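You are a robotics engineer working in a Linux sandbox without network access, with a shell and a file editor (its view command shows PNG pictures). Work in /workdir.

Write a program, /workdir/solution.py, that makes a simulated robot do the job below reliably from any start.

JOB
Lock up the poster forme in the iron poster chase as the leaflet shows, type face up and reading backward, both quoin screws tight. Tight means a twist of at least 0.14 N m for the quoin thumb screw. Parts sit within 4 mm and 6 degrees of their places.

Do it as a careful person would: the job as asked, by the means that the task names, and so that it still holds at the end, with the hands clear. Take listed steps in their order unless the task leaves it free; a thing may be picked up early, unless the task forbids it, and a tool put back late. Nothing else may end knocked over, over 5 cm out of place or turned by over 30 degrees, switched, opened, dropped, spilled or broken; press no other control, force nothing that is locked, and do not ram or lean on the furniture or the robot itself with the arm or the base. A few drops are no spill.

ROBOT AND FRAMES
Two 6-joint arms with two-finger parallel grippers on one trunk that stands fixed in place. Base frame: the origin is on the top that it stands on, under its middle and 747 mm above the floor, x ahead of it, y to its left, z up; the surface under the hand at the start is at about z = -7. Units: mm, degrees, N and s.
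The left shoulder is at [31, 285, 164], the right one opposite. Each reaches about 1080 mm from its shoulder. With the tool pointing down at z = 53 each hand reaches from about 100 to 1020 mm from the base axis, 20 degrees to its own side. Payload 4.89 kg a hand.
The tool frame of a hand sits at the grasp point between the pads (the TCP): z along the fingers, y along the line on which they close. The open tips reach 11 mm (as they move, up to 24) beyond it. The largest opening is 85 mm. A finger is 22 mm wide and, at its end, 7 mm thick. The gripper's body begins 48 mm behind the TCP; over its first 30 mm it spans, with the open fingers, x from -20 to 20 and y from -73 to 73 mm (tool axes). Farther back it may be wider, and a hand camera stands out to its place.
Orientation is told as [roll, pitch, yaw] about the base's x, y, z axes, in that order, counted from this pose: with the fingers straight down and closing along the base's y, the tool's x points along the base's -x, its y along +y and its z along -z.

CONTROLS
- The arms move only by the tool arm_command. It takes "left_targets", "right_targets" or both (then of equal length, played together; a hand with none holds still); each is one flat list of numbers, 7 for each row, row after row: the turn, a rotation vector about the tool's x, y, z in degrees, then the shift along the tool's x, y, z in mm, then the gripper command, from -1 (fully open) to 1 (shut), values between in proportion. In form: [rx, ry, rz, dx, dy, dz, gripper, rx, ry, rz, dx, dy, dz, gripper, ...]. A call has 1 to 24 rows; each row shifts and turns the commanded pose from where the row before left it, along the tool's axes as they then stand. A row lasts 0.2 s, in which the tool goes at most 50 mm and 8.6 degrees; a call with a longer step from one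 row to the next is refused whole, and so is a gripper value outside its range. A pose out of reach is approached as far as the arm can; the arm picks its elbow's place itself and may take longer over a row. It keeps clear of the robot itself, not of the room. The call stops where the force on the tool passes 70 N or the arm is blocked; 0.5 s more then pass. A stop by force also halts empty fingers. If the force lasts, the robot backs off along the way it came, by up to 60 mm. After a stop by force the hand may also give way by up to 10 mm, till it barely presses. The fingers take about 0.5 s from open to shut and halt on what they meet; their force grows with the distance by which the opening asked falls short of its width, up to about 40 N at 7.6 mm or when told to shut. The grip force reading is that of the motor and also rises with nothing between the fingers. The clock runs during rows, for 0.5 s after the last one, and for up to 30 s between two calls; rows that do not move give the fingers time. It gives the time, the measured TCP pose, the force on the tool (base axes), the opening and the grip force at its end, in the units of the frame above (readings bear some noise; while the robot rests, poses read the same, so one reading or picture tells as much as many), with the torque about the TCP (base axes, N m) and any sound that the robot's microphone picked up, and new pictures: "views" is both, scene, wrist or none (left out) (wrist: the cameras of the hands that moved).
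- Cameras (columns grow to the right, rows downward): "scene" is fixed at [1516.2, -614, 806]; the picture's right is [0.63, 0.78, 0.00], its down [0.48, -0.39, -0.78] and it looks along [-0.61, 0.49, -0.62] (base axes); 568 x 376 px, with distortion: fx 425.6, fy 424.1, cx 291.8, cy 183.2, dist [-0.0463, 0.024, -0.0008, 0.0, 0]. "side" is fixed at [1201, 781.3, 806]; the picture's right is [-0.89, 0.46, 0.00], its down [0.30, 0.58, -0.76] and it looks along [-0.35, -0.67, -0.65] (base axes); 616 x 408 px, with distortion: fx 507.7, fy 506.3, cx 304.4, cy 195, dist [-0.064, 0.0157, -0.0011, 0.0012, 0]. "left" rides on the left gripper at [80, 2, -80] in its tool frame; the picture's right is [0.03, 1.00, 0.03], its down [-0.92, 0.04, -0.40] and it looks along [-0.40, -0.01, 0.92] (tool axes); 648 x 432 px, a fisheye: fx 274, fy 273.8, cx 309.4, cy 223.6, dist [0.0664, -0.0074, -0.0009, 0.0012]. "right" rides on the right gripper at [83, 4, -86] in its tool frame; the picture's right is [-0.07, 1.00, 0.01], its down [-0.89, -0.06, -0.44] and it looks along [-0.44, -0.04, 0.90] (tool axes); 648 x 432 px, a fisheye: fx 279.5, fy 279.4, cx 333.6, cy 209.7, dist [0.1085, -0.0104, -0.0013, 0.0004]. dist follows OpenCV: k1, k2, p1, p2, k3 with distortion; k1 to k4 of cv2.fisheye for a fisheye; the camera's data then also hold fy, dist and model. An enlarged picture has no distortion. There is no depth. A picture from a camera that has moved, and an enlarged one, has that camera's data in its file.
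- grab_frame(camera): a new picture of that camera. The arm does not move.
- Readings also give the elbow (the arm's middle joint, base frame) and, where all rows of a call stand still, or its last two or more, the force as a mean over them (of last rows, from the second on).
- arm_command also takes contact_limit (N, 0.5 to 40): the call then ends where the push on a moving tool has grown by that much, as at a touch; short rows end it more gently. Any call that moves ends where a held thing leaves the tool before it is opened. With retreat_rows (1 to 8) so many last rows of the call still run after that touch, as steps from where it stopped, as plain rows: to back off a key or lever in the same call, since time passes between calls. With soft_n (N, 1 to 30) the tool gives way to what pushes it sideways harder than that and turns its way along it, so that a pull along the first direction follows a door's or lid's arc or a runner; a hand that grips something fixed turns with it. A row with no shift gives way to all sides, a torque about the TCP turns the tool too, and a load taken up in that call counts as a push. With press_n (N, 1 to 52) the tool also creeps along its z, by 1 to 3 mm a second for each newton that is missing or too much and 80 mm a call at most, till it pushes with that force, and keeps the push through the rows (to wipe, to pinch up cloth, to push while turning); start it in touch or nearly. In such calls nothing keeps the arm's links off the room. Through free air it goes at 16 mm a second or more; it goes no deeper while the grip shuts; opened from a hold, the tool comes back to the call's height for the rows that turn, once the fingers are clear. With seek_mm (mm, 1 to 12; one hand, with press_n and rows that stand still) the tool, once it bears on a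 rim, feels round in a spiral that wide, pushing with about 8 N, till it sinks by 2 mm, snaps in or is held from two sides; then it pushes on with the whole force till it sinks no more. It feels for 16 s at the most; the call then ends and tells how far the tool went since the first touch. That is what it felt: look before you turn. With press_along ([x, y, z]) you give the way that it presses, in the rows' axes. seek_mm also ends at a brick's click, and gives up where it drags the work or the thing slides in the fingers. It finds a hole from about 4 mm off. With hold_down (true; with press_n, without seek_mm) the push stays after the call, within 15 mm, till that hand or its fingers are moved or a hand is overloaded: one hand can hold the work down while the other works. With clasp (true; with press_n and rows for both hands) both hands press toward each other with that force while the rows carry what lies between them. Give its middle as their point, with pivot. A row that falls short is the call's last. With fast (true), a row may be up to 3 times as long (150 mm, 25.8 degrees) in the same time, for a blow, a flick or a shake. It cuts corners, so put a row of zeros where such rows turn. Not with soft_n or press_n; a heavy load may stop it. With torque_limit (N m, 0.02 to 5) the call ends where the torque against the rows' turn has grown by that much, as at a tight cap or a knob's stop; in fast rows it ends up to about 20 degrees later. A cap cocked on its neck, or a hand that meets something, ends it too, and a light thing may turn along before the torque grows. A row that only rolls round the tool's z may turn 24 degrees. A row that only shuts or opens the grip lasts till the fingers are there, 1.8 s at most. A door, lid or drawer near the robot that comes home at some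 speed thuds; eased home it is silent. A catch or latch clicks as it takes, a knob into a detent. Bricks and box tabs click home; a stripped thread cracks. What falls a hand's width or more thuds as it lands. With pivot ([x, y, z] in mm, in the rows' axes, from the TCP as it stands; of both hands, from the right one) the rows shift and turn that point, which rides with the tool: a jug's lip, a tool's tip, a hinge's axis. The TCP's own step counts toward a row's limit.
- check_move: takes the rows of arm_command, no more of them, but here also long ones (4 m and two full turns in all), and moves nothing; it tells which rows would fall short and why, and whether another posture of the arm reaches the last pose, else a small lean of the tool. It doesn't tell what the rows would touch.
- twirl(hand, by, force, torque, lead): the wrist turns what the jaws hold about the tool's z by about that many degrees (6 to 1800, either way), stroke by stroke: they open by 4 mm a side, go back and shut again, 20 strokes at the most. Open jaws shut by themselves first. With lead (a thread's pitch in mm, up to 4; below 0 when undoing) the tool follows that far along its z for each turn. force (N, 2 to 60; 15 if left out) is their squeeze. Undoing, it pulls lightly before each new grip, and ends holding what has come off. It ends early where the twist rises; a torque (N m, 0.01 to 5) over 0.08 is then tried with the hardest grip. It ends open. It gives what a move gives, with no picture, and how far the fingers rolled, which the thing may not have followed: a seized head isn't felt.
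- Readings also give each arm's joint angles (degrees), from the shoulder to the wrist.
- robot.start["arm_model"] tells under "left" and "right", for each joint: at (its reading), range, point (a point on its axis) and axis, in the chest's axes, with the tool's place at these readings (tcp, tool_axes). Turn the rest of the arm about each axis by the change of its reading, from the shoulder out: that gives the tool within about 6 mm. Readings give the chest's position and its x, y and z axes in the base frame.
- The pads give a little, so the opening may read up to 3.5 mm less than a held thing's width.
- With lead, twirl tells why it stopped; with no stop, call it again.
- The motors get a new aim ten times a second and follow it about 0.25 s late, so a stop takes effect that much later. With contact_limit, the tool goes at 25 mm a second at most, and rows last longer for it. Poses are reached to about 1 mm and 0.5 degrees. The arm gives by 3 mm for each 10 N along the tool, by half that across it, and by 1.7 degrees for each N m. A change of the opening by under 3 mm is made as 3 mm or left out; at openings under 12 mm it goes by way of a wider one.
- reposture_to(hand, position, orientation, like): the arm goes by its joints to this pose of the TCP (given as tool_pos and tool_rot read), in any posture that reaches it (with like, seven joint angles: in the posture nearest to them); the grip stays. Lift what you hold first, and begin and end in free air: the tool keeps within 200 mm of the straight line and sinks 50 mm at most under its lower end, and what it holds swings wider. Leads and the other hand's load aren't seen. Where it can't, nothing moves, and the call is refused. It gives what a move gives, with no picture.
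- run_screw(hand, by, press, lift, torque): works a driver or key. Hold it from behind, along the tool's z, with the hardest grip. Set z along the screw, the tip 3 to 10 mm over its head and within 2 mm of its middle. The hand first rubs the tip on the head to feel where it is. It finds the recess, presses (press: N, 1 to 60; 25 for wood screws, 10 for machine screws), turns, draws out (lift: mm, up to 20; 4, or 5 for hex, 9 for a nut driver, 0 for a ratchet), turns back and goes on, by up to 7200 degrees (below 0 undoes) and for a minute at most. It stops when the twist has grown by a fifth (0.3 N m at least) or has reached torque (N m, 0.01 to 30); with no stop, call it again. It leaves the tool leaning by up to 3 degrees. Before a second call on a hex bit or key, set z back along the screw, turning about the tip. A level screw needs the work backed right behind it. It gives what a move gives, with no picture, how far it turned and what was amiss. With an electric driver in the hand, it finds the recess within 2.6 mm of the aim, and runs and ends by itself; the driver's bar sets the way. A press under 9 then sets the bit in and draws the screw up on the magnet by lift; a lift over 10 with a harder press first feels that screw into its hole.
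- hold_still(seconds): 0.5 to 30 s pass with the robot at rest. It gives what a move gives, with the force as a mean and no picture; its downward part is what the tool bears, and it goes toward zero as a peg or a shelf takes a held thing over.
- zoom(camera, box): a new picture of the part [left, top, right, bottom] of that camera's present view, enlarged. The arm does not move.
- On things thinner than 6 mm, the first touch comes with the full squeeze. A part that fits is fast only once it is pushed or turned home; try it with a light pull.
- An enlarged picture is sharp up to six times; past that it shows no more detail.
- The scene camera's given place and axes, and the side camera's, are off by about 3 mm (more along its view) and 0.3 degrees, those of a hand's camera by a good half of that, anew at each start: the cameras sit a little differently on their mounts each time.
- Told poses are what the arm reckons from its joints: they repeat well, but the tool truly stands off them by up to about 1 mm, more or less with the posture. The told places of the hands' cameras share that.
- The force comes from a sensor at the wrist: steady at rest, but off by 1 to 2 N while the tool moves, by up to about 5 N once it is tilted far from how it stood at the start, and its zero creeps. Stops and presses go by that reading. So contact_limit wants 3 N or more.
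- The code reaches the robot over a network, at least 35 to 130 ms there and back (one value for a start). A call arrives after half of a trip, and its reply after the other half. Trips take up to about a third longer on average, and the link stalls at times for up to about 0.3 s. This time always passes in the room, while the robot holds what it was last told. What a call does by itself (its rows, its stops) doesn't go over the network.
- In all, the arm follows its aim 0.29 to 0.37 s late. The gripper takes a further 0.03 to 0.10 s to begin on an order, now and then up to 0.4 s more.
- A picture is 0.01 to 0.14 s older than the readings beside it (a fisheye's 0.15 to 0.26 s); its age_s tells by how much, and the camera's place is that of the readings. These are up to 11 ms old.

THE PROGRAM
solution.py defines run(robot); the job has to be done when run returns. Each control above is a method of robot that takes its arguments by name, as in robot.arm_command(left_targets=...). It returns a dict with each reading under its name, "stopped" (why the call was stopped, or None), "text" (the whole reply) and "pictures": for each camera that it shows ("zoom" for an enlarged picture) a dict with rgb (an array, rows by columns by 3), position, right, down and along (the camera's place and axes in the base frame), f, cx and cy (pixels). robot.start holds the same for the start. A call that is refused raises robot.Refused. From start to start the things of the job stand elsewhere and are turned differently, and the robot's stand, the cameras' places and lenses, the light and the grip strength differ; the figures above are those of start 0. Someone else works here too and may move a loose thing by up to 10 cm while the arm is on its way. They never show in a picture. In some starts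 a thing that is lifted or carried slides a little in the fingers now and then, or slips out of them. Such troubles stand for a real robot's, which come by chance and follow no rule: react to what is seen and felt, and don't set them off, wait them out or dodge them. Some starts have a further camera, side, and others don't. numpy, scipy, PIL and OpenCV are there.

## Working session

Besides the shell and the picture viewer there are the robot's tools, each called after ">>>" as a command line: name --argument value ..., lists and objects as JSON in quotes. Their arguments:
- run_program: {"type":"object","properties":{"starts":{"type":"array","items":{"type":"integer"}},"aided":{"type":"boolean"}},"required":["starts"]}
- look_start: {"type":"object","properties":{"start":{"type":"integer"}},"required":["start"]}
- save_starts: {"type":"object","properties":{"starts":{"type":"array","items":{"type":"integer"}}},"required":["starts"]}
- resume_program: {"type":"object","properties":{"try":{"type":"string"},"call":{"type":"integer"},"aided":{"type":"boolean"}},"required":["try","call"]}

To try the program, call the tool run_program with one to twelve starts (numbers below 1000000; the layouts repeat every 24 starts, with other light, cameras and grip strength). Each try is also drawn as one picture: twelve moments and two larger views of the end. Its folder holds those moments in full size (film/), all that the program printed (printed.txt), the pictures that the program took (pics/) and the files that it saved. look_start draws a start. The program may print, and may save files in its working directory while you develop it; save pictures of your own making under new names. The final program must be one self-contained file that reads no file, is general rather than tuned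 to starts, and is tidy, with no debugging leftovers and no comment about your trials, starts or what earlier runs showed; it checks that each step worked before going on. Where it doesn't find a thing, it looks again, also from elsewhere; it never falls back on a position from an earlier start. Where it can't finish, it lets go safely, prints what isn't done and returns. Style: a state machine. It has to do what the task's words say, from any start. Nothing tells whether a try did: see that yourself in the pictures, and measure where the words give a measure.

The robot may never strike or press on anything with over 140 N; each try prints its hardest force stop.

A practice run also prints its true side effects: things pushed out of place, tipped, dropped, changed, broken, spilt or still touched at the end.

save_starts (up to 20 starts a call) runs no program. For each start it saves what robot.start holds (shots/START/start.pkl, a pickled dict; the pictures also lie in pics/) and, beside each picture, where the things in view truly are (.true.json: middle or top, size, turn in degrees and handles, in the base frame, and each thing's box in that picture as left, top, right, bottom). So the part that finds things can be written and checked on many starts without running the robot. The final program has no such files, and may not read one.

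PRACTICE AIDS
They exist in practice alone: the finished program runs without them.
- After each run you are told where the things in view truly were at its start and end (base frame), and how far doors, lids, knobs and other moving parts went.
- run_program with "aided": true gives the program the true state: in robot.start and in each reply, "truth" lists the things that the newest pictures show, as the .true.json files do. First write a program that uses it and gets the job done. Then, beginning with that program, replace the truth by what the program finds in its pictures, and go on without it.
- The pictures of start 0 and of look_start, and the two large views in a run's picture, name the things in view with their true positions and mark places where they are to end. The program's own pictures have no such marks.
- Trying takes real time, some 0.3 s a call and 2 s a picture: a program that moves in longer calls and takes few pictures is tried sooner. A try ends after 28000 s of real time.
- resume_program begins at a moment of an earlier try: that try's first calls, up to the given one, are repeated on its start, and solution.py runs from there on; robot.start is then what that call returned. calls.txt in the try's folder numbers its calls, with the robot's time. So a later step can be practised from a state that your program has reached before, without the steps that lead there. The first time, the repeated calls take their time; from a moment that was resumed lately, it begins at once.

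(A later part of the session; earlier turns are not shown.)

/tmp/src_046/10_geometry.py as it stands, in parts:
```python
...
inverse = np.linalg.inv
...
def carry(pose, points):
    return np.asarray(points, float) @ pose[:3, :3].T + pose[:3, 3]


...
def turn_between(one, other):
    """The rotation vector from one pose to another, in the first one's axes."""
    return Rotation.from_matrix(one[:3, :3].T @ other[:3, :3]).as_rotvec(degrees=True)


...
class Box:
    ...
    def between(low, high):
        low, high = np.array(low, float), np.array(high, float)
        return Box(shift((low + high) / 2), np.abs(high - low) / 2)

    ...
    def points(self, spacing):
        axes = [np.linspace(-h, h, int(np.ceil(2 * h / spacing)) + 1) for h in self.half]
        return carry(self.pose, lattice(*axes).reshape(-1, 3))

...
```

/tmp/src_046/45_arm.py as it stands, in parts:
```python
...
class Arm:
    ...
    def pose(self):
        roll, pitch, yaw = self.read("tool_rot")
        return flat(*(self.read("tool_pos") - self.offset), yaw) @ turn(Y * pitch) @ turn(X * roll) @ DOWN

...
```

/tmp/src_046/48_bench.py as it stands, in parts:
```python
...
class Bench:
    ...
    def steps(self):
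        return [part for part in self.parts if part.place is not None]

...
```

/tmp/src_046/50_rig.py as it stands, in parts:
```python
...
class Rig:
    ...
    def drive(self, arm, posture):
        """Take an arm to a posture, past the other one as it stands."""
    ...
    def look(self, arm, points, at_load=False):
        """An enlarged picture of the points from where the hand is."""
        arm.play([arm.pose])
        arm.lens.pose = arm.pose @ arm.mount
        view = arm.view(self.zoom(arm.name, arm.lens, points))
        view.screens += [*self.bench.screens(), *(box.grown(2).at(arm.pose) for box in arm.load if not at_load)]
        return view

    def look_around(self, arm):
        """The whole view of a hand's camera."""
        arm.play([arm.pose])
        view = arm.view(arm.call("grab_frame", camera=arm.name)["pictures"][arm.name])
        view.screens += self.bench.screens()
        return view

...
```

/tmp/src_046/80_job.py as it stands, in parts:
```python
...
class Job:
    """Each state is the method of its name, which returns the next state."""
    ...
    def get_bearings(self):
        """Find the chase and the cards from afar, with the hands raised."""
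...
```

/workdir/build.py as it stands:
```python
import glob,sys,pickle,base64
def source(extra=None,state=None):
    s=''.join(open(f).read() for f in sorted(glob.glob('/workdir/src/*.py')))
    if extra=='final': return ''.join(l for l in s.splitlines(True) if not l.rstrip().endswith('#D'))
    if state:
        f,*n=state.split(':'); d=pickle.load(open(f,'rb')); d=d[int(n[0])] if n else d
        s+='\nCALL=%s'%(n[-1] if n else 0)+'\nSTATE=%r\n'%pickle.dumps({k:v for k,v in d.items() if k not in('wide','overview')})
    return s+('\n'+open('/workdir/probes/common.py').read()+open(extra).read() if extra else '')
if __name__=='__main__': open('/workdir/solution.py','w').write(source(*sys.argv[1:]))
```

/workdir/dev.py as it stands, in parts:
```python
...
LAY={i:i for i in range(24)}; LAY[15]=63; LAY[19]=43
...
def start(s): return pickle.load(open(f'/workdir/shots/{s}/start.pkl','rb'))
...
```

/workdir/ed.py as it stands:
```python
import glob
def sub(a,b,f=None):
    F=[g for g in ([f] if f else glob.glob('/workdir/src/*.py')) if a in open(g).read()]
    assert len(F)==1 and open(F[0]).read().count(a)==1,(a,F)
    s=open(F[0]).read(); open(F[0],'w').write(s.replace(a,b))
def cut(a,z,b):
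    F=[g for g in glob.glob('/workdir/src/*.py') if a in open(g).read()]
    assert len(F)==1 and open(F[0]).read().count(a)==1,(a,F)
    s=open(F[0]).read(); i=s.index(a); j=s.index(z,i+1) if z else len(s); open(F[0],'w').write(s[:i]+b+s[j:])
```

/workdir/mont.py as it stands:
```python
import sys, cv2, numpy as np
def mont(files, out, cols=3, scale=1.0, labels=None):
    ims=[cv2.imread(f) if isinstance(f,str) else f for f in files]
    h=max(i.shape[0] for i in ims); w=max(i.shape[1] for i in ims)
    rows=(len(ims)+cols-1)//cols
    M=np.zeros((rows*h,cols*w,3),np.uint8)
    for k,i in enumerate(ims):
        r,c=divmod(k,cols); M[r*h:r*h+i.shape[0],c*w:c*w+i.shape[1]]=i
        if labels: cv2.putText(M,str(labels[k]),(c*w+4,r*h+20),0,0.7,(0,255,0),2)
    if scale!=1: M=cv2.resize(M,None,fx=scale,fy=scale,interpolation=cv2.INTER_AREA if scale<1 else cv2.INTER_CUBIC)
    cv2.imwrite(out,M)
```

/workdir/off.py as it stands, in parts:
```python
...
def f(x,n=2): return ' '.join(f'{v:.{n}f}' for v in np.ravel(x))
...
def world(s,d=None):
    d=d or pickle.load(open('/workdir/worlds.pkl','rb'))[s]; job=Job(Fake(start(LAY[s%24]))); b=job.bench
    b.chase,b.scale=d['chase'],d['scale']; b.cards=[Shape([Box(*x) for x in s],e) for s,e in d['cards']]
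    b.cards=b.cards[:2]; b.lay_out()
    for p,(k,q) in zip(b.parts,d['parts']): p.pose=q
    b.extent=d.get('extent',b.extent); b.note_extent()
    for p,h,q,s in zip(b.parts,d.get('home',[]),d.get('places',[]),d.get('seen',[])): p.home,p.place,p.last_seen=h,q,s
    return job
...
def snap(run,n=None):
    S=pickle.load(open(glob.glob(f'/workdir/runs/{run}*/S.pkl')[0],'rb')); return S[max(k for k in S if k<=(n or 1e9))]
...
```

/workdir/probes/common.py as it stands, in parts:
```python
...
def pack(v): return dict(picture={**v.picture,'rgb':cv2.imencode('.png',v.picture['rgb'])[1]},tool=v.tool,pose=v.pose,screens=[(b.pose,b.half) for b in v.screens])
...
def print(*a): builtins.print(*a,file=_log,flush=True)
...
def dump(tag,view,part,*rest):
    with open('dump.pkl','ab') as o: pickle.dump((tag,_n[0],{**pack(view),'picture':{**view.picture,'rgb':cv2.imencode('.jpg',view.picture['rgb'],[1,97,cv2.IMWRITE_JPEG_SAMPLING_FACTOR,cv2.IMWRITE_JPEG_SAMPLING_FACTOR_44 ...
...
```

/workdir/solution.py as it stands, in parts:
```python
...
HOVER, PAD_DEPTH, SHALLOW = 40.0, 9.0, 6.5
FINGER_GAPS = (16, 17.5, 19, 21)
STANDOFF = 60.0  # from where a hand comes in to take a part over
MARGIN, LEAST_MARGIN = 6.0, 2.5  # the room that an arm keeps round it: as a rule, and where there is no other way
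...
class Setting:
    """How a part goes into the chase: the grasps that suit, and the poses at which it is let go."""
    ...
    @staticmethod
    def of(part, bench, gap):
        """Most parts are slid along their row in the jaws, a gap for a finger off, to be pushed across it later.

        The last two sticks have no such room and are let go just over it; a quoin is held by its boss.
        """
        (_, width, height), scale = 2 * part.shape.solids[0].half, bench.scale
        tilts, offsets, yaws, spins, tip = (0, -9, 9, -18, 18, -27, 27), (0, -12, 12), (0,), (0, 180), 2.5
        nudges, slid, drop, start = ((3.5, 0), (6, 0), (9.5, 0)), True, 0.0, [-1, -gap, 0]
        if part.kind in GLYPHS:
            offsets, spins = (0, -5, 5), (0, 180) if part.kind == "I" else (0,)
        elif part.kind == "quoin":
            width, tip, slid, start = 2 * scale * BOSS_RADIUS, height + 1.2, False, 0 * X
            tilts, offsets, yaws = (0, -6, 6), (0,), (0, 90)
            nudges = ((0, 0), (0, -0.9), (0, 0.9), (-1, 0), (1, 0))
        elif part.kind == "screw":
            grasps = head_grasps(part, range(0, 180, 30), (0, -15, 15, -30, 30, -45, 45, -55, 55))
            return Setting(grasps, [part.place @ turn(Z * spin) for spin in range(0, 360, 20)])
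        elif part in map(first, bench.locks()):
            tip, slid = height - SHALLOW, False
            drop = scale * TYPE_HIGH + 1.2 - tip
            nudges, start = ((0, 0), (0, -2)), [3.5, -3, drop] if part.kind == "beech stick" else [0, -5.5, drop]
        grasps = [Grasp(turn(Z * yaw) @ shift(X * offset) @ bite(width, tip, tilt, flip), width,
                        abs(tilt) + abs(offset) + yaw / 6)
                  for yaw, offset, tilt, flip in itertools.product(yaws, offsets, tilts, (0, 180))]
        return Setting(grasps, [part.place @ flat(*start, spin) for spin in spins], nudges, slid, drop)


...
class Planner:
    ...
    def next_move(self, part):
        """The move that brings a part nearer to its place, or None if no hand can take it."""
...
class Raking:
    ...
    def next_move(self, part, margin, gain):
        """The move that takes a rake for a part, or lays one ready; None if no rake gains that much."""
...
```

```bash
cd /workdir && sed -n 330,439p src/60_grasps.py; sed -n 1,100p src/70_skills.py; cat > t.py <<'E'
from off import *
for s in (278,280,282,284,285):
    job=world(s,snap(f'046_start{s}')); b=job.bench; b.step=3
    print(s,round(b.scale,3),[f(carry(inverse(p.place),p.pose[:3,3])[:2],1)+' %.1f'%turn_between(p.place,p.pose)[2] for p in b.steps[:3]])
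job=world(267,snap('045_start267',247)); b=job.bench
print(round(b.scale,3),[f(carry(inverse(p.place),p.pose[:3,3])[:2],1)+' %.1f'%turn_between(p.place,p.pose)[2] for p in b.steps[:5]])
E
python t.py
```

```text
        return next(filter(None, moves), None)

    def clear_away(self, part, shun=()):
        """A move that takes a part to the open bench, off the boxes to shun; None if there is none."""
        holds = self.first_holds(part)
        return self.stage(part, part.rest, holds, shun=[self.bench.plate, *shun]) if holds else None

    def make_room(self, part):
        """A move that takes the nearest of the loose parts round this one away, or None."""
        moves = (self.clear_away(other, [part.hull.grown(130)]) for other in self.bench.crowding(part))
        return next(filter(None, moves), None)

    def next_move(self, part):
        """The move that brings a part nearer to its place, or None if no hand can take it."""
        for setting in (Setting.of(part, self.bench, gap) for gap in FINGER_GAPS):
            ends = self.holds(part, setting.poses, setting.grasps, 3.5)
            if ends:
                break
        else:
            raise Setback(f"no hand can get the {part.kind} to its place")
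        move = self.move_toward(part, ends, setting)
        for _ in range(12 * (part.kind == "screw" and part.pose[2, 2] < -0.9)):
            if move and move.goal[2, 2] > -0.9:
                break
            part.pose = part.pose @ turn(Z * 150)  # a screw on its head can be tipped to any side
            move = self.move_toward(part, ends, setting)
        return move

    def turning_hold(self, screw, pose):
        """The arm and the grasp with which a screw can be run down to this pose, as nearly along it as can be."""
        for margin, tilt in ((2, 0), (2, 2), (2, 4), (-4, 4)):
            holds = self.holds(screw, [pose], head_grasps(screw, range(0, 180, 15), {-tilt, tilt}), margin=margin)
            if holds:
                return holds[0][1:3]
        raise Setback("no hand can get over the screw", 7)

    def push_styles(self, part):
        """The ways to hold the fingers against a part, as the tool's pose, the opening and a cost."""
        wall, height = self.bench.scale * LOW, 2 * part.shape.solids[0].half[2]
        styles = [(90, opening, tip, cost) for opening in (0, 32) for tip, cost in ((2.5, 10), (wall - 3.2, 20))]
        if height > wall + 3.2:
            styles += [(90, 0, wall + 1.2, 25), (90, 32, wall + 1.2, 25), (0, 0, wall + 1.2, 38)]
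        if part.kind not in GLYPHS:  # the fingers' flat sides push low down, so that a narrow part doesn't tip
            styles += [(0, 50, 2, -20), (0, 16, 2, -12), (25, 0, 2, -8), (-25, 0, 2, -8), (0, 50, wall - 3.2, 20)]
        return [(turn(Z * yaw) @ bite(opening, tip, tilt, flip), opening, cost + opening / 20 + abs(tilt))
                for (yaw, opening, tip, cost), tilt, flip in itertools.product(styles, range(-24, 25, 8), (0, 180))]

    def push(self, part, way):
        """The best way to push a part in the chase home, as arm, first pose, opening and stroke; None if none."""
        body, offers = part.shape.solids[0].at(part.pose), []
        frame = flat(*body.pose[:2, 3], self.bench.chase[2, 3], heading(way))
        outline, heights = carry(inverse(frame), body.points(2)), (part.shape.size[2], 2 * body.half[2])
        depth, breadth, _ = np.abs(frame.T @ part.place)[:3, :3] @ body.half
        home = carry(inverse(frame), part.place[:3, 3])[0] - depth
        for aside in breadth * np.array([0, -0.3, 0.3, -0.65, 0.65]):
            for style, opening, cost in self.push_styles(part):
                points = carry(style, np.vstack([box.points(2) for box in fingers(opening)]))
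                front, low_front = (points[points[:, 2] < height, 0].max() for height in heights)
                touching = points[(points[:, 2] < heights[1]) & (points[:, 0] > low_front - 1), 1]
                if np.abs(touching - touching.mean() + aside).min() > breadth - 3:
                    continue
                pose = shift(Y * (aside - touching.mean())) @ style
                back = outline[np.abs(outline[:, 1] - aside) < np.ptp(points[:, 1]) / 2 + 3, 0].min()
                poses = np.array([frame @ shift(X * (x - front - 2)) @ pose for x in np.linspace(back, home, 3)])
                for arm in self.rig.arms:
                    space = self.rig.space(arm, [part])
                    room = space.arm_room(arm.linkage.postures([*poses, shift(Z * HOVER) @ poses[0]]), 60).min()
                    if room > 5 and space.tip_room(poses, fingers(opening)).min() > 0.8:
                        strain = cost + 2 * max(15 - room, 0) + 2 * (front - low_front)
                        strain += norm((arm.linkage.postures(poses)[0] - arm.posture) * EFFORT) / 50
                        offers.append((strain, arm, poses[0], opening, home - back + 2 + front - low_front))
            if offers:
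                return min(offers, key=first)[1:]
        return None

    def drag(self, part, way):
        """How to draw a part along with the finger tips on its top, as arm, pose and stroke; None if none."""
        spot, offers = part.middle + 2 * way + Z * np.ptp(part.hull.points(1e3)[:, 2]) / 2, []
        for arm, tilt, flip, length in itertools.product(self.rig.arms, range(-24, 25, 8), (0, 180), (12, 7, 3)):
            pose = flat(*spot, heading(way) + 90) @ bite(0, 0, tilt, flip)
            space, poses = self.rig.space(arm, [part]), [pose, shift(way * length) @ pose, shift(Z * HOVER) @ pose]
            room = space.arm_room(arm.linkage.postures(poses), 60).min()
            if room > 5 and space.tip_room(poses, fingers(0)).min() > 0:
                offers.append((abs(tilt) - length, arm, pose, way * length))
        return min(offers, key=first)[1:] if offers else None

    def drag_clear(self, part, attempt):
        """One of the drags that free a part in the chase from the walls and its neighbours; None if there is none."""
        chase, outline = self.bench.chase, part.hull.points(10)
        beside = [box for box in self.bench.low([part]) if box.pose[2, 3] > chase[2, 3]]
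        ways = sorted((chase[:3, :3] @ toward(yaw) for yaw in range(0, 360, 45)),
                      key=lambda way: sum(np.exp(-box.distance(outline + 12 * way) / 6).sum() for box in beside))
        return next(filter(None, (self.drag(part, way) for way in np.roll(ways[:4], -attempt, 0))), None)


def spread_out(total, count):
    """Indices of the first few entries of a ranked list, and of a sample of the rest."""
    return np.unique(np.minimum(np.arange(count) + np.linspace(0, 1, count) ** 3 * max(total - count, 0), total - 1)
                     .astype(int))


def thinned(holds, count):
    """A sample of each arm's ranked holds."""
    kept = []
    for arm in dict.fromkeys(hold[1] for hold in holds):
        own = [hold for hold in holds if hold[1] is arm]
        kept += [own[index] for index in spread_out(len(own), count)]
    return kept


# ----------------------------------------------------------------------------
# Handling a part: taking it, putting it down, pushing it, screwing it tight
# ----------------------------------------------------------------------------
TIGHT, TWIST = 0.14, 0.22
TWIRL = 240  # degrees, after which the hand is set over the screw anew


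class Hands:
    def __init__(self, planner):
        self.planner, self.rig, self.bench = planner, planner.rig, planner.bench

    def look_at(self, arm, part, play=5.0):
        """Find a part closely from where the hand is; if it isn't where it was, it is forgotten."""
        view = self.rig.look(arm, surroundings(part, part.pose))
        if self.bench.shows(view, part) and not self.bench.confirm([view], part, play):
            raise Setback(f"the {part.name} is not where it was")

    def pick(self, arm, part, grasp):
        self.rig.go(arm, shift(Z * HOVER) @ part.pose @ grasp.pose, min(grasp.width + 35, WIDE))
        expected = part.pose
        self.look_at(arm, part)
        if norm(turn_between(expected, part.pose)) > 30 or norm((part.pose - expected)[:3, 3]) > 20:
            raise Setback(f"the {part.name} does not lie as it was thought to", 0.3)
        spare = next((spare for spare in ((10, 7, 5) if any(grasp.lean) else (18, 12, 8, 5))
                      if self.planner.costs(arm, part, [part.pose], [grasp], spare + 1, 2)[0, 0] < np.inf), None)
        if spare is None:
            raise Setback(f"there is no room round the {part.name}")
        tool = part.pose @ grasp.pose
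        arm.asked = grasp.width + spare
        across = (part.pose @ grasp.squared.pose)[:3, 1]
        arm.settle(shift(unit(Z - across[2] * across) * (np.ptp(part.hull.points(1e3)[:, 2]) + 6)) @ tool, 0.7)
        if arm.feel_to(tool, 5, 4):
            raise Setback(f"the fingers met something beside the {part.name}")
        self.shut(arm, part, grasp, tool @ inverse(grasp.squared.pose))
        arm.slide(Z * HOVER, 14)
        self.study_hold(arm)

    def shut(self, arm, part, grasp, pose):
        """Shut the jaws on a part that is at this pose between them."""
        arm.grip(grasp.width + 3)
        arm.grip(grasp.width - 10)
        print('  grip',f([grasp.width,arm.opening,arm.read('finger_force')]),'err',f(arm.pose[:3,3]-(pose@grasp.squared.pose)[:3,3]),'F',f(arm.force),'lean',f(norm(np.array(grasp.lean,float)),0))#D
        if not -4.5 < arm.opening - grasp.width < 2 + norm(np.array(grasp.lean)) / 6:
            part.forget()
            raise Setback(f"the jaws did not shut on the {part.name}")
        arm.held, arm.hold = part, inverse(arm.pose) @ pose
        arm.gripped, part.home = min(arm.opening, grasp.width), False

    def study_hold(self, arm):
        """See how the part lies in the jaws; tells whether the picture shows that."""
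        part, pads = arm.held, shift(Z * (tip_reach(arm.opening) - PAD_DEPTH))
        view = self.rig.look(arm, surroundings(part, arm.pose @ arm.hold), at_load=True)
        shape, tries = part.shape.at(inverse(pads) @ arm.hold), []
        overhangs = norm(shape.hull.pose[:3, 3]) > 22
        guesses = [(play, bonus, arm.pose @ pads) for play, bonus in ((1, 0.08), (3, 0), (7, 0))]
        if overhangs:
            guesses += [(7, -0.05, arm.pose @ pads @ turn(Y * pitch)) for pitch in (-16, 16)]
        if part.kind in GLYPHS:
            guesses += [(7, -0.03, shift(Z * -14) @ arm.pose @ pads)]
        for play, bonus, moved in guesses:
            rough, fine = dict(x=play, z=0.8 * play), dict(x=0.7, y=0.7)
            if overhangs:
                rough.update(ry=1.3 * play)
            if part.kind != "screw":
                fine.update(ry=1, rx=1, rz=1.5)
            for spans in (rough, fine):
                moved, _, support = fit([view], shape, moved, spans)
            tries.append((support + bonus, inverse(arm.pose) @ moved @ inverse(pads) @ arm.hold))
        dump('hold',view,part,arm.pose@pads,inverse(pads)@arm.hold); before=arm.hold#D
        support, hold = max(tries, key=first)
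        d=inverse(pads)@hold@inverse(before)@pads; print('  hold',f(d[:3,3]),'r',f(turn_between(np.eye(4),d)),f([t[0] for t in tries],2))#D
        if support > 0.4:
            arm.hold = hold
        return support > 0.4

    def let_go(self, arm, spare=5.0):
        part, arm.held = arm.held, None
        part.pose = self.bench.settled(part, arm.pose @ arm.hold)
        arm.grip(arm.opening + spare)
        arm.slide(Z * HOVER, 10)

    def carry_over(self, arm, goal, height=HOVER, exactly=True):
        """Bring the held part over a pose, allowing for how it lies in the jaws."""
        above = shift(Z * height) @ goal
        self.rig.go(arm, above @ inverse(arm.hold))
        if not self.study_hold(arm) and exactly:
            raise Setback(f"the {arm.held.name} lies askew in the jaws")
        self.rig.make_sure_of_room(arm, [above, goal] @ inverse(arm.hold))
        arm.settle(above @ inverse(arm.hold))

    def lower(self, arm, goal, beyond=3.0):
        """Lower the held part until it bears; returns how far it stayed over its goal."""
        def height():
            return (arm.pose @ arm.hold)[2, 3] - goal[2, 3]

        if not arm.feel_to(shift(Z * 3) @ goal @ inverse(arm.hold), 4, 4):
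            arm.feel(Z * -(height() + beyond), 3, 1.2)
        print('  lowered',f(height()),'off',f(carry(inverse(goal),(arm.pose@arm.hold)[:3,3])),'F',f(arm.force))#D
        return height()

278 0.994 ['0.0 0.6 -179.9', '2.1 0.2 -0.0', '1.5 0.2 0.1']
280 0.955 ['0.2 -0.6 -179.9', '0.1 -0.7 -0.3', '1.9 0.0 0.3']
282 0.936 ['0.3 -0.3 0.1', '1.4 -0.1 0.1', '1.5 0.2 -0.0']
284 0.969 ['-0.0 -1.1 0.0', '0.6 -0.2 -0.0', '1.1 -0.2 0.0']
285 0.921 ['0.3 -0.2 -179.9', '0.9 0.3 -0.1', '1.2 0.4 0.1']
0.984 ['0.2 -0.5 -180.0', '1.3 -0.1 -0.1', '0.1 -0.2 -0.5', '0.8 -0.2 -179.7', '0.5 0.0 -0.1']
```

```bash
cd /workdir && cat > e.py <<'E'
from ed import *
sub('''FINGER_GAPS = (16, 17.5, 19, 21)
''','''ROW_GAPS, FINGER_GAPS = (-1, 1, 3), (16, 17.5, 19, 21)  # how far from its place a part is let go, along and across
''')
sub("def of(part, bench, gap):","def of(part, bench, along, across):")
sub("True, 0.0, [-1, -gap, 0]","True, 0.0, [along, -across, 0]")
sub("for setting in (Setting.of(part, self.bench, gap) for gap in FINGER_GAPS):",
    "for setting in (Setting.of(part, self.bench, *gap) for gap in itertools.product(ROW_GAPS, FINGER_GAPS)):")
E
python e.py; grep -n "FINGER_GAPS\|Setting.of" -r src *.py probes | grep -v "^solution.py\|^e.py"; cat > t.py <<'E'
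from off import *
for s,run,n,k in [(s,f'046_start{s}',None,3) for s in (278,280,282,284,285)]+[(267,'045_start267',247,5)]:
    job=world(s,snap(run,n)); b=job.bench; b.step=k; p=b.steps[k]
    m=job.planner.next_move(p)
    print(s,p.kind,m.arm.name,round(m.cost),bool(m.setting),f(carry(inverse(p.place),m.goal[:3,3]),1),'tool',f(carry(inverse(p.place),(m.goal@m.grasp.pose)[:3,3]),1))
E
python t.py
```

```text
src/60_grasps.py:5:ROW_GAPS, FINGER_GAPS = (-1, 1, 3), (16, 17.5, 19, 21)  # how far from its place a part is let go, along and across
src/60_grasps.py:344:        for setting in (Setting.of(part, self.bench, *gap) for gap in itertools.product(ROW_GAPS, FINGER_GAPS)):
278 I right 26 True 1.0 -16.0 0.0 tool 6.0 -16.0 23.6
280 I right 51 True 1.0 -16.0 0.0 tool 4.1 -16.0 25.4
282 I right 57 True 1.0 -16.0 0.0 tool 4.0 -16.0 25.5
284 I right 27 True 1.0 -16.0 0.0 tool 6.0 -16.0 23.8
285 I right 42 True 1.0 -16.0 0.0 tool 6.0 -16.0 24.2
267 P right 74 True -1.0 -16.0 0.0 tool 2.1 -16.0 25.1
```

```bash
cd /workdir && cat probes/full.py; cat dev.py | head -40; python - <<'E'
from PIL import Image
from off import *
W=Image.new('RGB',(6*330,4*218))
for i in range(24):
    d=start(LAY[i]); W.paste(Image.fromarray(d['pictures']['scene']['rgb']).resize((330,218)),(330*(i%6),218*(i//6)))
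W.save('v/a.png')
E
```

```text
def main(robot):
    job=Job(robot)
    if 'STATE' in globals(): restore(job,pickle.loads(STATE)); job.run(State.CHOOSE)
    else: job.run()
import json,glob,pickle,numpy as np,cv2
from mont import mont
def load(png):
    c=json.load(open(png[:-4]+'.json'))
    for k in ('position','right','down','along','dist'):
        if k in c: c[k]=np.array(c[k],float)
    c['rgb']=cv2.imread(png)[...,::-1].copy(); return c
def proj(c,P):
    d=np.asarray(P,float)-c['position']; x,y,z=d@c['right'],d@c['down'],d@c['along']
    fy=c.get('fy',c['f']); k=c.get('dist')
    if c.get('model')=='fisheye':
        r=np.hypot(x,y)+1e-9; th=np.arctan2(r,z); td=th*(1+k[0]*th**2+k[1]*th**4+k[2]*th**6+k[3]*th**8); a,b=td*x/r,td*y/r
    else:
        a,b=x/z,y/z
        if k is not None:
            r2=a*a+b*b; m=1+k[0]*r2+k[1]*r2*r2
            a,b=a*m+2*k[2]*a*b+k[3]*(r2+2*a*a), b*m+k[2]*(r2+2*b*b)+2*k[3]*a*b
    return np.stack([c['cx']+c['f']*a,c['cy']+fy*b],-1)
def ortho(c,x0,y0,z,half,res,yaw=0):
    g=np.arange(-half,half,res); A,B=np.meshgrid(g,g,indexing='ij'); t=np.radians(yaw)
    X=x0+A*np.cos(t)-B*np.sin(t); Y=y0+A*np.sin(t)+B*np.cos(t)
    uv=proj(c,np.stack([X,Y,0*X+z],-1)).astype('f4')
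    return cv2.remap(c['rgb'][...,::-1].copy(),uv[...,0],uv[...,1],cv2.INTER_CUBIC)
def ray(c,uv):
    uv=np.asarray(uv,float).reshape(-1,1,2)
    K=np.array([[c['f'],0,c['cx']],[0,c.get('fy',c['f']),c['cy']],[0,0,1.]])
    if c.get('model')=='fisheye': n=cv2.fisheye.undistortPoints(uv,K,c['dist'][:4])
    else: n=cv2.undistortPoints(uv,K,c.get('dist'))
    n=n.reshape(-1,2); d=n[:,:1]*c['right']+n[:,1:]*c['down']+c['along']
    return d/np.linalg.norm(d,axis=1,keepdims=True)
def onz(c,uv,z):
    d=ray(c,uv); return c['position']+d*((z-c['position'][2])/d[:,2:])
def tri(*obs):
    A=np.zeros((3,3));b=np.zeros(3)
    for c,uv in obs:
        d=ray(c,uv)[0];M=np.eye(3)-np.outer(d,d);A+=M;b+=M@c['position']
    return np.linalg.solve(A,b)
np.set_printoptions(precision=1,suppress=True,linewidth=200)
LAY={i:i for i in range(24)}; LAY[15]=63; LAY[19]=43
def truth(start):
```

View /workdir/v/a.png

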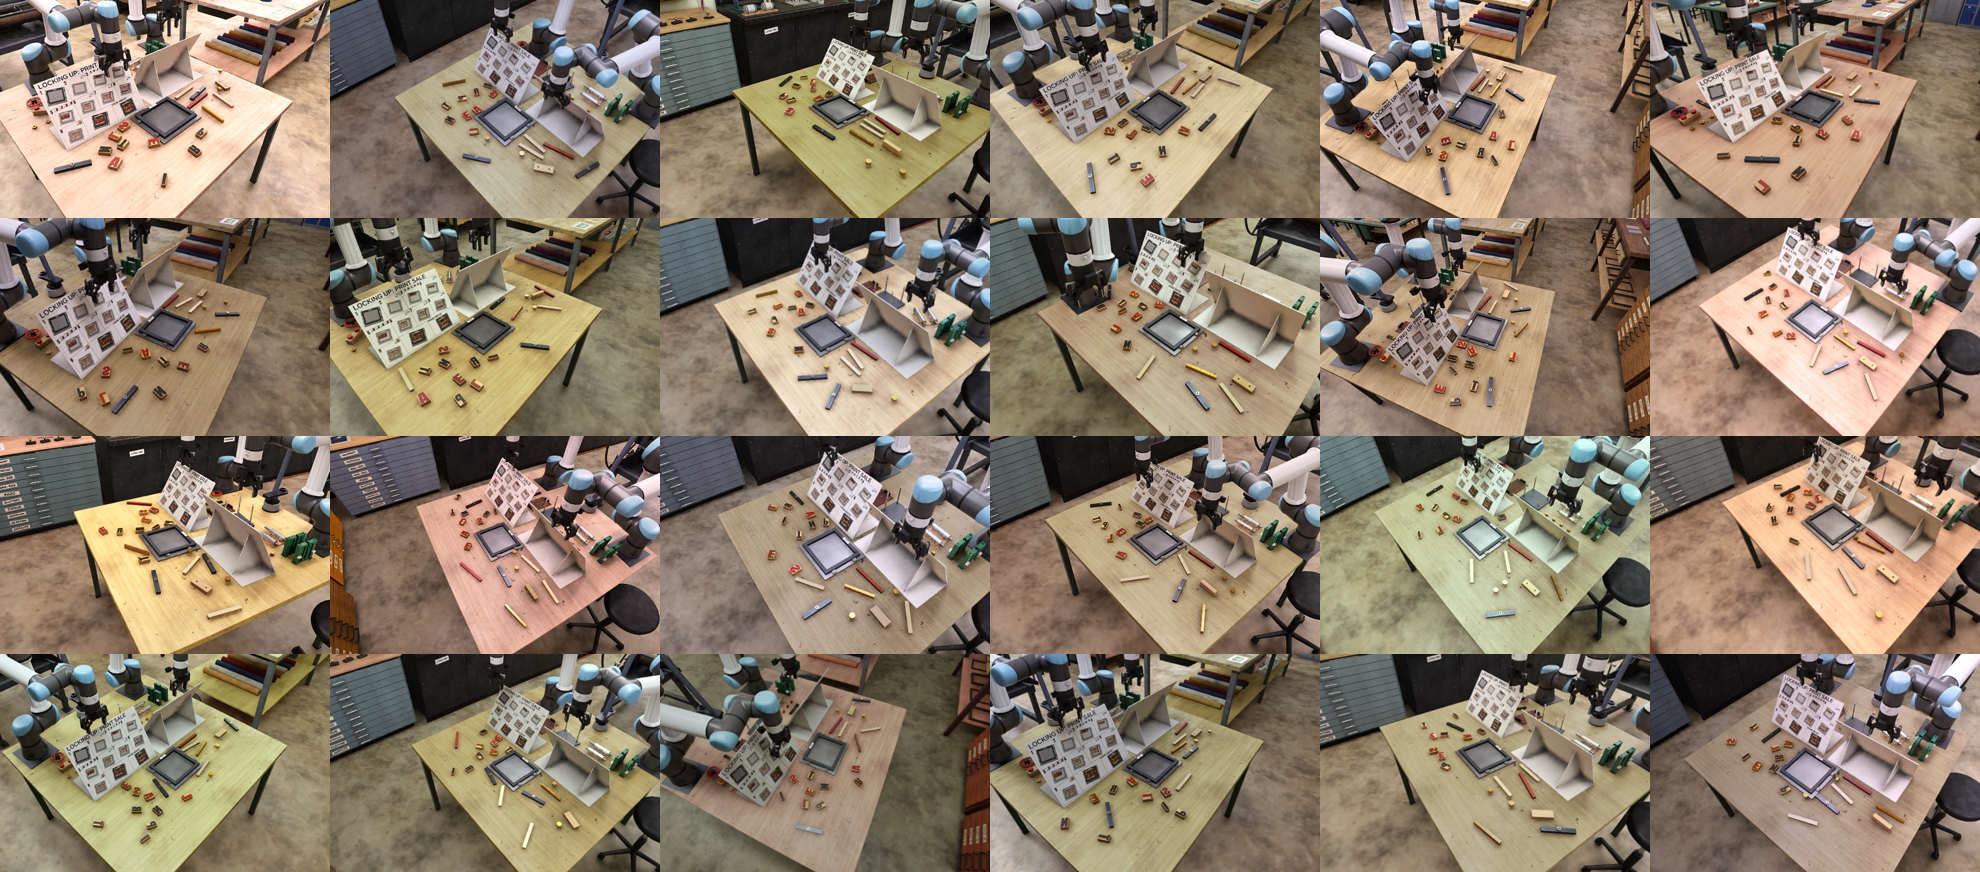

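```bash
cd /workdir && cat > probes/frames.py <<'E'
def main(robot):
    job=Job(robot); rig=job.rig; out={}
    try: job.get_bearings()
    except Setback as s: print(s)
    for arm in rig.arms:
        for k,P in enumerate([[5,230,430,-22,0,0],[24,250,430,-22,-22,0]][:1+(arm.name=='left')]):
            try: rig.drive(arm,np.array(P,float))
            except Setback as s: print(s); continue
            out[arm.name,k]=pack(rig.look_around(arm))
            out[arm.name,k,'z']=pack(rig.look(arm,Box.between([60,150,0],[330,420,140]).points(1e4)))
    pickle.dump((out,job.bench.chase,job.bench.scale),open('fr.pkl','wb'))
E
python build.py probes/frames.py
```

```text
(no output)
```

>>> run_program --starts '[279,255,111,264,276,273,274,285]'

```text
start 279: the program ran to its end; ended at 26 s after 23 calls; force stops 0; side effects: none; picture: runs/047_start279/film.png
truly, at the start (base frame, mm): poster letter p middle [874.0, -364.0, 9.0], turned 130.0 degrees; poster letter r middle [666.0, -331.0, 9.0], turned -155.0 degrees; poster letter i middle [703.0, -466.0, 9.0], turned 160.0 degrees; poster letter n middle [704.0, -248.0, 9.0], turned -164.0 degrees; poster letter t middle [884.0, -442.0, 9.0], turned 75.0 degrees; poster letter s middle [641.0, -250.0, 9.0], turned 95.0 degrees; poster letter a middle [928.0, -105.0, 9.0], turned -156.0 degrees; poster letter l middle [905.0, -252.0, 9.0], turned 146.0 degrees; poster letter e middle [829.0, -259.0, 9.0], turned -79.0 degrees; beech furniture stick middle [962.0, 66.0, 6.0], turned 154.0 degrees; beech furniture stick middle [708.0, 138.0, 6.0], turned 70.0 degrees; brass rule middle [855.0, 427.0, 9.0], turned -138.0 degrees; red side stick middle [610.0, 166.0, 6.0], turned 97.0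 degrees; steel quoin middle [834.0, 249.0, 10.0], turned -150.0 degrees; steel quoin middle [784.0, -566.0, 10.0], turned 154.0 degrees; quoin thumb screw middle [615.0, 332.0, 11.0], turned 68.0 degrees
truly, at the end (base frame, mm): poster letter p middle [874.0, -364.0, 9.0], turned 130.0 degrees; poster letter r middle [666.0, -331.0, 9.0], turned -155.0 degrees; poster letter i middle [703.0, -466.0, 9.0], turned 160.0 degrees; poster letter n middle [704.0, -248.0, 9.0], turned -164.0 degrees; poster letter t middle [884.0, -442.0, 9.0], turned 75.0 degrees; poster letter s middle [641.0, -250.0, 9.0], turned 95.0 degrees; poster letter a middle [928.0, -105.0, 9.0], turned -156.0 degrees; poster letter l middle [905.0, -252.0, 9.0], turned 146.0 degrees; poster letter e middle [829.0, -259.0, 9.0], turned -79.0 degrees; beech furniture stick middle [962.0, 66.0, 6.0], turned 154.0 degrees; beech furniture stick middle [708.0, 138.0, 6.0], turned 70.0 degrees; brass rule middle [855.0, 427.0, 9.0], turned -138.0 degrees; red side stick middle [610.0, 166.0, 6.0], turned 97.0 degrees; steel quoin middle [834.0, 249.0, 10.0], turned -150.0 degrees; steel quoin middle [784.0, -566.0, 10.0], turned 154.0 degrees; quoin thumb screw middle [615.0, 332.0, 11.0], turned 68.0 degrees

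start 255: the program ran to its end; ended at 27 s after 23 calls; force stops 0; side effects: none; picture: runs/047_start255/film.png
truly, at the start (base frame, mm): poster letter p middle [874.0, -364.0, 9.0], turned 130.0 degrees; poster letter r middle [666.0, -331.0, 9.0], turned -155.0 degrees; poster letter i middle [703.0, -466.0, 9.0], turned 160.0 degrees; poster letter n middle [704.0, -248.0, 9.0], turned -164.0 degrees; poster letter t middle [884.0, -442.0, 9.0], turned 75.0 degrees; poster letter s middle [641.0, -250.0, 9.0], turned 95.0 degrees; poster letter a middle [928.0, -105.0, 9.0], turned -156.0 degrees; poster letter l middle [905.0, -252.0, 9.0], turned 146.0 degrees; poster letter e middle [829.0, -259.0, 9.0], turned -79.0 degrees; beech furniture stick middle [962.0, 66.0, 6.0], turned 154.0 degrees; beech furniture stick middle [708.0, 138.0, 6.0], turned 70.0 degrees; brass rule middle [855.0, 427.0, 9.0], turned -138.0 degrees; red side stick middle [610.0, 166.0, 6.0], turned 97.0 degrees; steel quoin middle [834.0, 249.0, 10.0], turned -150.0 degrees; steel quoin middle [784.0, -566.0, 10.0], turned 154.0 degrees; quoin thumb screw middle [615.0, 332.0, 11.0], turned 68.0 degrees
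truly, at the end (base frame, mm): poster letter p middle [874.0, -364.0, 9.0], turned 130.0 degrees; poster letter r middle [666.0, -331.0, 9.0], turned -155.0 degrees; poster letter i middle [703.0, -466.0, 9.0], turned 160.0 degrees; poster letter n middle [704.0, -248.0, 9.0], turned -164.0 degrees; poster letter t middle [884.0, -442.0, 9.0], turned 75.0 degrees; poster letter s middle [641.0, -250.0, 9.0], turned 95.0 degrees; poster letter a middle [928.0, -105.0, 9.0], turned -156.0 degrees; poster letter l middle [905.0, -252.0, 9.0], turned 146.0 degrees; poster letter e middle [829.0, -259.0, 9.0], turned -79.0 degrees; beech furniture stick middle [962.0, 66.0, 6.0], turned 154.0 degrees; beech furniture stick middle [708.0, 138.0, 6.0], turned 70.0 degrees; brass rule middle [855.0, 427.0, 9.0], turned -138.0 degrees; red side stick middle [610.0, 166.0, 6.0], turned 97.0 degrees; steel quoin middle [834.0, 249.0, 10.0], turned -150.0 degrees; steel quoin middle [784.0, -566.0, 10.0], turned 154.0 degrees; quoin thumb screw middle [615.0, 332.0, 11.0], turned 68.0 degrees

start 111: the program ran to its end; ended at 26 s after 23 calls; force stops 0; side effects: none; picture: runs/047_start111/film.png
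truly, at the start (base frame, mm): poster letter p middle [874.0, -364.0, 9.0], turned 130.0 degrees; poster letter r middle [666.0, -331.0, 9.0], turned -155.0 degrees; poster letter i middle [703.0, -466.0, 9.0], turned 160.0 degrees; poster letter n middle [704.0, -248.0, 9.0], turned -164.0 degrees; poster letter t middle [884.0, -442.0, 9.0], turned 75.0 degrees; poster letter s middle [641.0, -250.0, 9.0], turned 95.0 degrees; poster letter a middle [928.0, -105.0, 9.0], turned -156.0 degrees; poster letter l middle [905.0, -252.0, 9.0], turned 146.0 degrees; poster letter e middle [829.0, -259.0, 9.0], turned -79.0 degrees; beech furniture stick middle [962.0, 66.0, 6.0], turned 154.0 degrees; beech furniture stick middle [708.0, 138.0, 6.0], turned 70.0 degrees; brass rule middle [855.0, 427.0, 9.0], turned -138.0 degrees; red side stick middle [610.0, 166.0, 6.0], turned 97.0 degrees; steel quoin middle [834.0, 249.0, 10.0], turned -150.0 degrees; steel quoin middle [784.0, -566.0, 10.0], turned 154.0 degrees; quoin thumb screw middle [615.0, 332.0, 11.0], turned 68.0 degrees
truly, at the end (base frame, mm): poster letter p middle [874.0, -364.0, 9.0], turned 130.0 degrees; poster letter r middle [666.0, -331.0, 9.0], turned -155.0 degrees; poster letter i middle [703.0, -466.0, 9.0], turned 160.0 degrees; poster letter n middle [704.0, -248.0, 9.0], turned -164.0 degrees; poster letter t middle [884.0, -442.0, 9.0], turned 75.0 degrees; poster letter s middle [641.0, -250.0, 9.0], turned 95.0 degrees; poster letter a middle [928.0, -105.0, 9.0], turned -156.0 degrees; poster letter l middle [905.0, -252.0, 9.0], turned 146.0 degrees; poster letter e middle [829.0, -259.0, 9.0], turned -79.0 degrees; beech furniture stick middle [962.0, 66.0, 6.0], turned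 154.0 degrees; beech furniture stick middle [708.0, 138.0, 6.0], turned 70.0 degrees; brass rule middle [855.0, 427.0, 9.0], turned -138.0 degrees; red side stick middle [610.0, 166.0, 6.0], turned 97.0 degrees; steel quoin middle [834.0, 249.0, 10.0], turned -150.0 degrees; steel quoin middle [784.0, -566.0, 10.0], turned 154.0 degrees; quoin thumb screw middle [615.0, 332.0, 11.0], turned 68.0 degrees

start 264: the program ran to its end; ended at 28 s after 23 calls; force stops 0; side effects: none; picture: runs/047_start264/film.png
truly, at the start (base frame, mm): poster letter p middle [978.0, 9.0, 5.0], turned -169.0 degrees; poster letter r middle [1035.0, -88.0, 5.0], turned -88.0 degrees; poster letter i middle [1070.0, -278.0, 5.0], turned -137.0 degrees; poster letter n middle [797.0, -385.0, 5.0], turned 136.0 degrees; poster letter t middle [814.0, -306.0, 5.0], turned -156.0 degrees; poster letter s middle [717.0, -246.0, 5.0], turned -169.0 degrees; poster letter a middle [882.0, -384.0, 5.0], turned 33.0 degrees; poster letter l middle [749.0, -311.0, 5.0], turned -66.0 degrees; poster letter e middle [889.0, -196.0, 5.0], turned 155.0 degrees; beech furniture stick middle [864.0, 286.0, 2.0], turned 176.0 degrees; beech furniture stick middle [680.0, 167.0, 2.0], turned -79.0 degrees; brass rule middle [911.0, 153.0, 5.0], turned -2.0 degrees; red side stick middle [782.0, 174.0, 2.0], turned -79.0 degrees; steel quoin middle [731.0, 226.0, 6.0], turned -74.0 degrees; steel quoin middle [788.0, -524.0, 6.0], turned -110.0 degrees; quoin thumb screw middle [654.0, 497.0, 7.0], turned 153.0 degrees
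truly, at the end (base frame, mm): poster letter p middle [978.0, 9.0, 5.0], turned -169.0 degrees; poster letter r middle [1035.0, -88.0, 5.0], turned -88.0 degrees; poster letter i middle [1070.0, -278.0, 5.0], turned -137.0 degrees; poster letter n middle [797.0, -385.0, 5.0], turned 136.0 degrees; poster letter t middle [814.0, -306.0, 5.0], turned -156.0 degrees; poster letter s middle [717.0, -246.0, 5.0], turned -169.0 degrees; poster letter a middle [882.0, -384.0, 5.0], turned 33.0 degrees; poster letter l middle [749.0, -311.0, 5.0], turned -66.0 degrees; poster letter e middle [889.0, -196.0, 5.0], turned 155.0 degrees; beech furniture stick middle [864.0, 286.0, 2.0], turned 176.0 degrees; beech furniture stick middle [680.0, 167.0, 2.0], turned -79.0 degrees; brass rule middle [911.0, 153.0, 5.0], turned -2.0 degrees; red side stick middle [782.0, 174.0, 2.0], turned -79.0 degrees; steel quoin middle [731.0, 226.0, 6.0], turned -74.0 degrees; steel quoin middle [788.0, -524.0, 6.0], turned -110.0 degrees; quoin thumb screw middle [654.0, 497.0, 7.0], turned 153.0 degrees

start 276: the program ran to its end; ended at 25 s after 23 calls; force stops 0; side effects: none; picture: runs/047_start276/film.png
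truly, at the start (base frame, mm): poster letter p middle [682.0, -136.0, 5.0], turned -136.0 degrees; poster letter r middle [966.0, -192.0, 5.0], turned 152.0 degrees; poster letter i middle [769.0, -133.0, 5.0], turned 114.0 degrees; poster letter n middle [861.0, -150.0, 5.0], turned -114.0 degrees; poster letter t middle [953.0, 109.0, 5.0], turned -97.0 degrees; poster letter s middle [757.0, -335.0, 5.0], turned 77.0 degrees; poster letter a middle [685.0, -328.0, 5.0], turned -164.0 degrees; poster letter l middle [780.0, -238.0, 5.0], turned 35.0 degrees; poster letter e middle [1046.0, -246.0, 5.0], turned 8.0 degrees; beech furniture stick middle [814.0, 558.0, 1.0], turned -10.0 degrees; beech furniture stick middle [771.0, 250.0, 1.0], turned 29.0 degrees; brass rule middle [952.0, 12.0, 5.0], turned 123.0 degrees; red side stick middle [727.0, -470.0, 1.0], turned 141.0 degrees; steel quoin middle [970.0, 270.0, 5.0], turned -107.0 degrees; steel quoin middle [690.0, 277.0, 5.0], turned 75.0 degrees; quoin thumb screw middle [692.0, 421.0, 6.0], turned 94.0 degrees
truly, at the end (base frame, mm): poster letter p middle [682.0, -136.0, 5.0], turned -136.0 degrees; poster letter r middle [966.0, -192.0, 5.0], turned 152.0 degrees; poster letter i middle [769.0, -133.0, 5.0], turned 114.0 degrees; poster letter n middle [861.0, -150.0, 5.0], turned -114.0 degrees; poster letter t middle [953.0, 109.0, 5.0], turned -97.0 degrees; poster letter s middle [757.0, -335.0, 5.0], turned 77.0 degrees; poster letter a middle [685.0, -328.0, 5.0], turned -164.0 degrees; poster letter l middle [780.0, -238.0, 5.0], turned 35.0 degrees; poster letter e middle [1046.0, -246.0, 5.0], turned 8.0 degrees; beech furniture stick middle [814.0, 558.0, 1.0], turned -10.0 degrees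; beech furniture stick middle [771.0, 250.0, 1.0], turned 29.0 degrees; brass rule middle [952.0, 12.0, 5.0], turned 123.0 degrees; red side stick middle [727.0, -470.0, 1.0], turned 141.0 degrees; steel quoin middle [970.0, 270.0, 5.0], turned -107.0 degrees; steel quoin middle [690.0, 277.0, 5.0], turned 75.0 degrees; quoin thumb screw middle [692.0, 421.0, 6.0], turned 94.0 degrees

start 273: the program ran to its end; ended at 27 s after 23 calls; force stops 0; side effects: none; picture: runs/047_start273/film.png
truly, at the start (base frame, mm): poster letter p middle [340.0, -228.0, 7.0], turned 91.0 degrees; poster letter r middle [204.0, -398.0, 7.0], turned 176.0 degrees; poster letter i middle [304.0, -334.0, 7.0], turned -1.0 degrees; poster letter n middle [509.0, -456.0, 7.0], turned -139.0 degrees; poster letter t middle [246.0, -296.0, 7.0], turned 11.0 degrees; poster letter s middle [227.0, -196.0, 7.0], turned -74.0 degrees; poster letter a middle [385.0, -305.0, 7.0], turned -173.0 degrees; poster letter l middle [388.0, -433.0, 7.0], turned 102.0 degrees; poster letter e middle [390.0, -159.0, 7.0], turned -58.0 degrees; beech furniture stick middle [971.0, -325.0, 3.0], turned -17.0 degrees; beech furniture stick middle [655.0, -469.0, 3.0], turned -71.0 degrees; brass rule middle [819.0, -319.0, 7.0], turned 19.0 degrees; red side stick middle [845.0, -126.0, 3.0], turned 4.0 degrees; steel quoin middle [881.0, -411.0, 7.0], turned 169.0 degrees; steel quoin middle [108.0, -284.0, 7.0], turned -35.0 degrees; quoin thumb screw middle [769.0, -172.0, 9.0], turned 133.0 degrees
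truly, at the end (base frame, mm): poster letter p middle [340.0, -228.0, 7.0], turned 91.0 degrees; poster letter r middle [204.0, -398.0, 7.0], turned 176.0 degrees; poster letter i middle [304.0, -334.0, 7.0], turned -1.0 degrees; poster letter n middle [509.0, -456.0, 7.0], turned -139.0 degrees; poster letter t middle [246.0, -296.0, 7.0], turned 11.0 degrees; poster letter s middle [227.0, -196.0, 7.0], turned -74.0 degrees; poster letter a middle [385.0, -305.0, 7.0], turned -173.0 degrees; poster letter l middle [388.0, -433.0, 7.0], turned 102.0 degrees; poster letter e middle [390.0, -159.0, 7.0], turned -58.0 degrees; beech furniture stick middle [971.0, -325.0, 3.0], turned -17.0 degrees; beech furniture stick middle [655.0, -469.0, 3.0], turned -71.0 degrees; brass rule middle [819.0, -319.0, 7.0], turned 19.0 degrees; red side stick middle [845.0, -126.0, 3.0], turned 4.0 degrees; steel quoin middle [881.0, -411.0, 7.0], turned 169.0 degrees; steel quoin middle [108.0, -284.0, 7.0], turned -35.0 degrees; quoin thumb screw middle [769.0, -172.0, 9.0], turned 133.0 degrees

start 274: the program ran to its end; ended at 26 s after 23 calls; force stops 0; side effects: none; picture: runs/047_start274/film.png
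truly, at the start (base frame, mm): poster letter p middle [740.0, -526.0, 10.0], turned -71.0 degrees; poster letter r middle [637.0, -303.0, 10.0], turned 91.0 degrees; poster letter i middle [667.0, -375.0, 10.0], turned 61.0 degrees; poster letter n middle [743.0, -316.0, 10.0], turned -91.0 degrees; poster letter t middle [805.0, -429.0, 10.0], turned -1.0 degrees; poster letter s middle [654.0, -198.0, 10.0], turned -92.0 degrees; poster letter a middle [729.0, -231.0, 10.0], turned -137.0 degrees; poster letter l middle [965.0, -207.0, 10.0], turned -2.0 degrees; poster letter e middle [639.0, -487.0, 10.0], turned -88.0 degrees; beech furniture stick middle [843.0, 476.0, 6.0], turned -32.0 degrees; beech furniture stick middle [759.0, 185.0, 6.0], turned 82.0 degrees; brass rule middle [988.0, 15.0, 10.0], turned 65.0 degrees; red side stick middle [688.0, 224.0, 6.0], turned 75.0 degrees; steel quoin middle [960.0, 206.0, 10.0], turned 24.0 degrees; steel quoin middle [889.0, -432.0, 10.0], turned 100.0 degrees; quoin thumb screw middle [926.0, 57.0, 11.0], turned -29.0 degrees
truly, at the end (base frame, mm): poster letter p middle [740.0, -526.0, 10.0], turned -71.0 degrees; poster letter r middle [637.0, -303.0, 10.0], turned 91.0 degrees; poster letter i middle [667.0, -375.0, 10.0], turned 61.0 degrees; poster letter n middle [743.0, -316.0, 10.0], turned -91.0 degrees; poster letter t middle [805.0, -429.0, 10.0], turned -1.0 degrees; poster letter s middle [654.0, -198.0, 10.0], turned -92.0 degrees; poster letter a middle [729.0, -231.0, 10.0], turned -137.0 degrees; poster letter l middle [965.0, -207.0, 10.0], turned -2.0 degrees; poster letter e middle [639.0, -487.0, 10.0], turned -88.0 degrees; beech furniture stick middle [843.0, 476.0, 6.0],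 turned -32.0 degrees; beech furniture stick middle [759.0, 185.0, 6.0], turned 82.0 degrees; brass rule middle [988.0, 15.0, 10.0], turned 65.0 degrees; red side stick middle [688.0, 224.0, 6.0], turned 75.0 degrees; steel quoin middle [960.0, 206.0, 10.0], turned 24.0 degrees; steel quoin middle [889.0, -432.0, 10.0], turned 100.0 degrees; quoin thumb screw middle [926.0, 57.0, 11.0], turned -29.0 degrees

start 285: the program ran to its end; ended at 26 s after 23 calls; force stops 0; side effects: none; picture: runs/047_start285/film.png
truly, at the start (base frame, mm): poster letter p middle [1072.0, -89.0, 6.0], turned -85.0 degrees; poster letter r middle [755.0, -176.0, 6.0], turned 26.0 degrees; poster letter i middle [999.0, -101.0, 6.0], turned 68.0 degrees; poster letter n middle [739.0, -435.0, 6.0], turned 49.0 degrees; poster letter t middle [911.0, -373.0, 6.0], turned -62.0 degrees; poster letter s middle [950.0, -33.0, 6.0], turned 70.0 degrees; poster letter a middle [786.0, -84.0, 6.0], turned -99.0 degrees; poster letter l middle [906.0, -111.0, 6.0], turned 139.0 degrees; poster letter e middle [729.0, -270.0, 6.0], turned 74.0 degrees; beech furniture stick middle [759.0, 356.0, 2.0], turned -89.0 degrees; beech furniture stick middle [974.0, 78.0, 2.0], turned -85.0 degrees; brass rule middle [802.0, 285.0, 6.0], turned 87.0 degrees; red side stick middle [697.0, 464.0, 2.0], turned 98.0 degrees; steel quoin middle [877.0, 294.0, 6.0], turned -93.0 degrees; steel quoin middle [841.0, -283.0, 6.0], turned -34.0 degrees; quoin thumb screw middle [847.0, 393.0, 7.0], turned -158.0 degrees
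truly, at the end (base frame, mm): poster letter p middle [1072.0, -89.0, 6.0], turned -85.0 degrees; poster letter r middle [755.0, -176.0, 6.0], turned 26.0 degrees; poster letter i middle [999.0, -101.0, 6.0], turned 68.0 degrees; poster letter n middle [739.0, -435.0, 6.0], turned 49.0 degrees; poster letter t middle [911.0, -373.0, 6.0], turned -62.0 degrees; poster letter s middle [950.0, -33.0, 6.0], turned 70.0 degrees; poster letter a middle [786.0, -84.0, 6.0], turned -99.0 degrees; poster letter l middle [906.0, -111.0, 6.0], turned 139.0 degrees; poster letter e middle [729.0, -270.0, 6.0], turned 74.0 degrees; beech furniture stick middle [759.0, 356.0, 2.0], turned -89.0 degrees; beech furniture stick middle [974.0, 78.0, 2.0], turned -85.0 degrees; brass rule middle [802.0, 285.0, 6.0], turned 87.0 degrees; red side stick middle [697.0, 464.0, 2.0], turned 98.0 degrees; steel quoin middle [877.0, 294.0, 6.0], turned -93.0 degrees; steel quoin middle [841.0, -283.0, 6.0], turned -34.0 degrees; quoin thumb screw middle [847.0, 393.0, 7.0], turned -158.0 degrees
```

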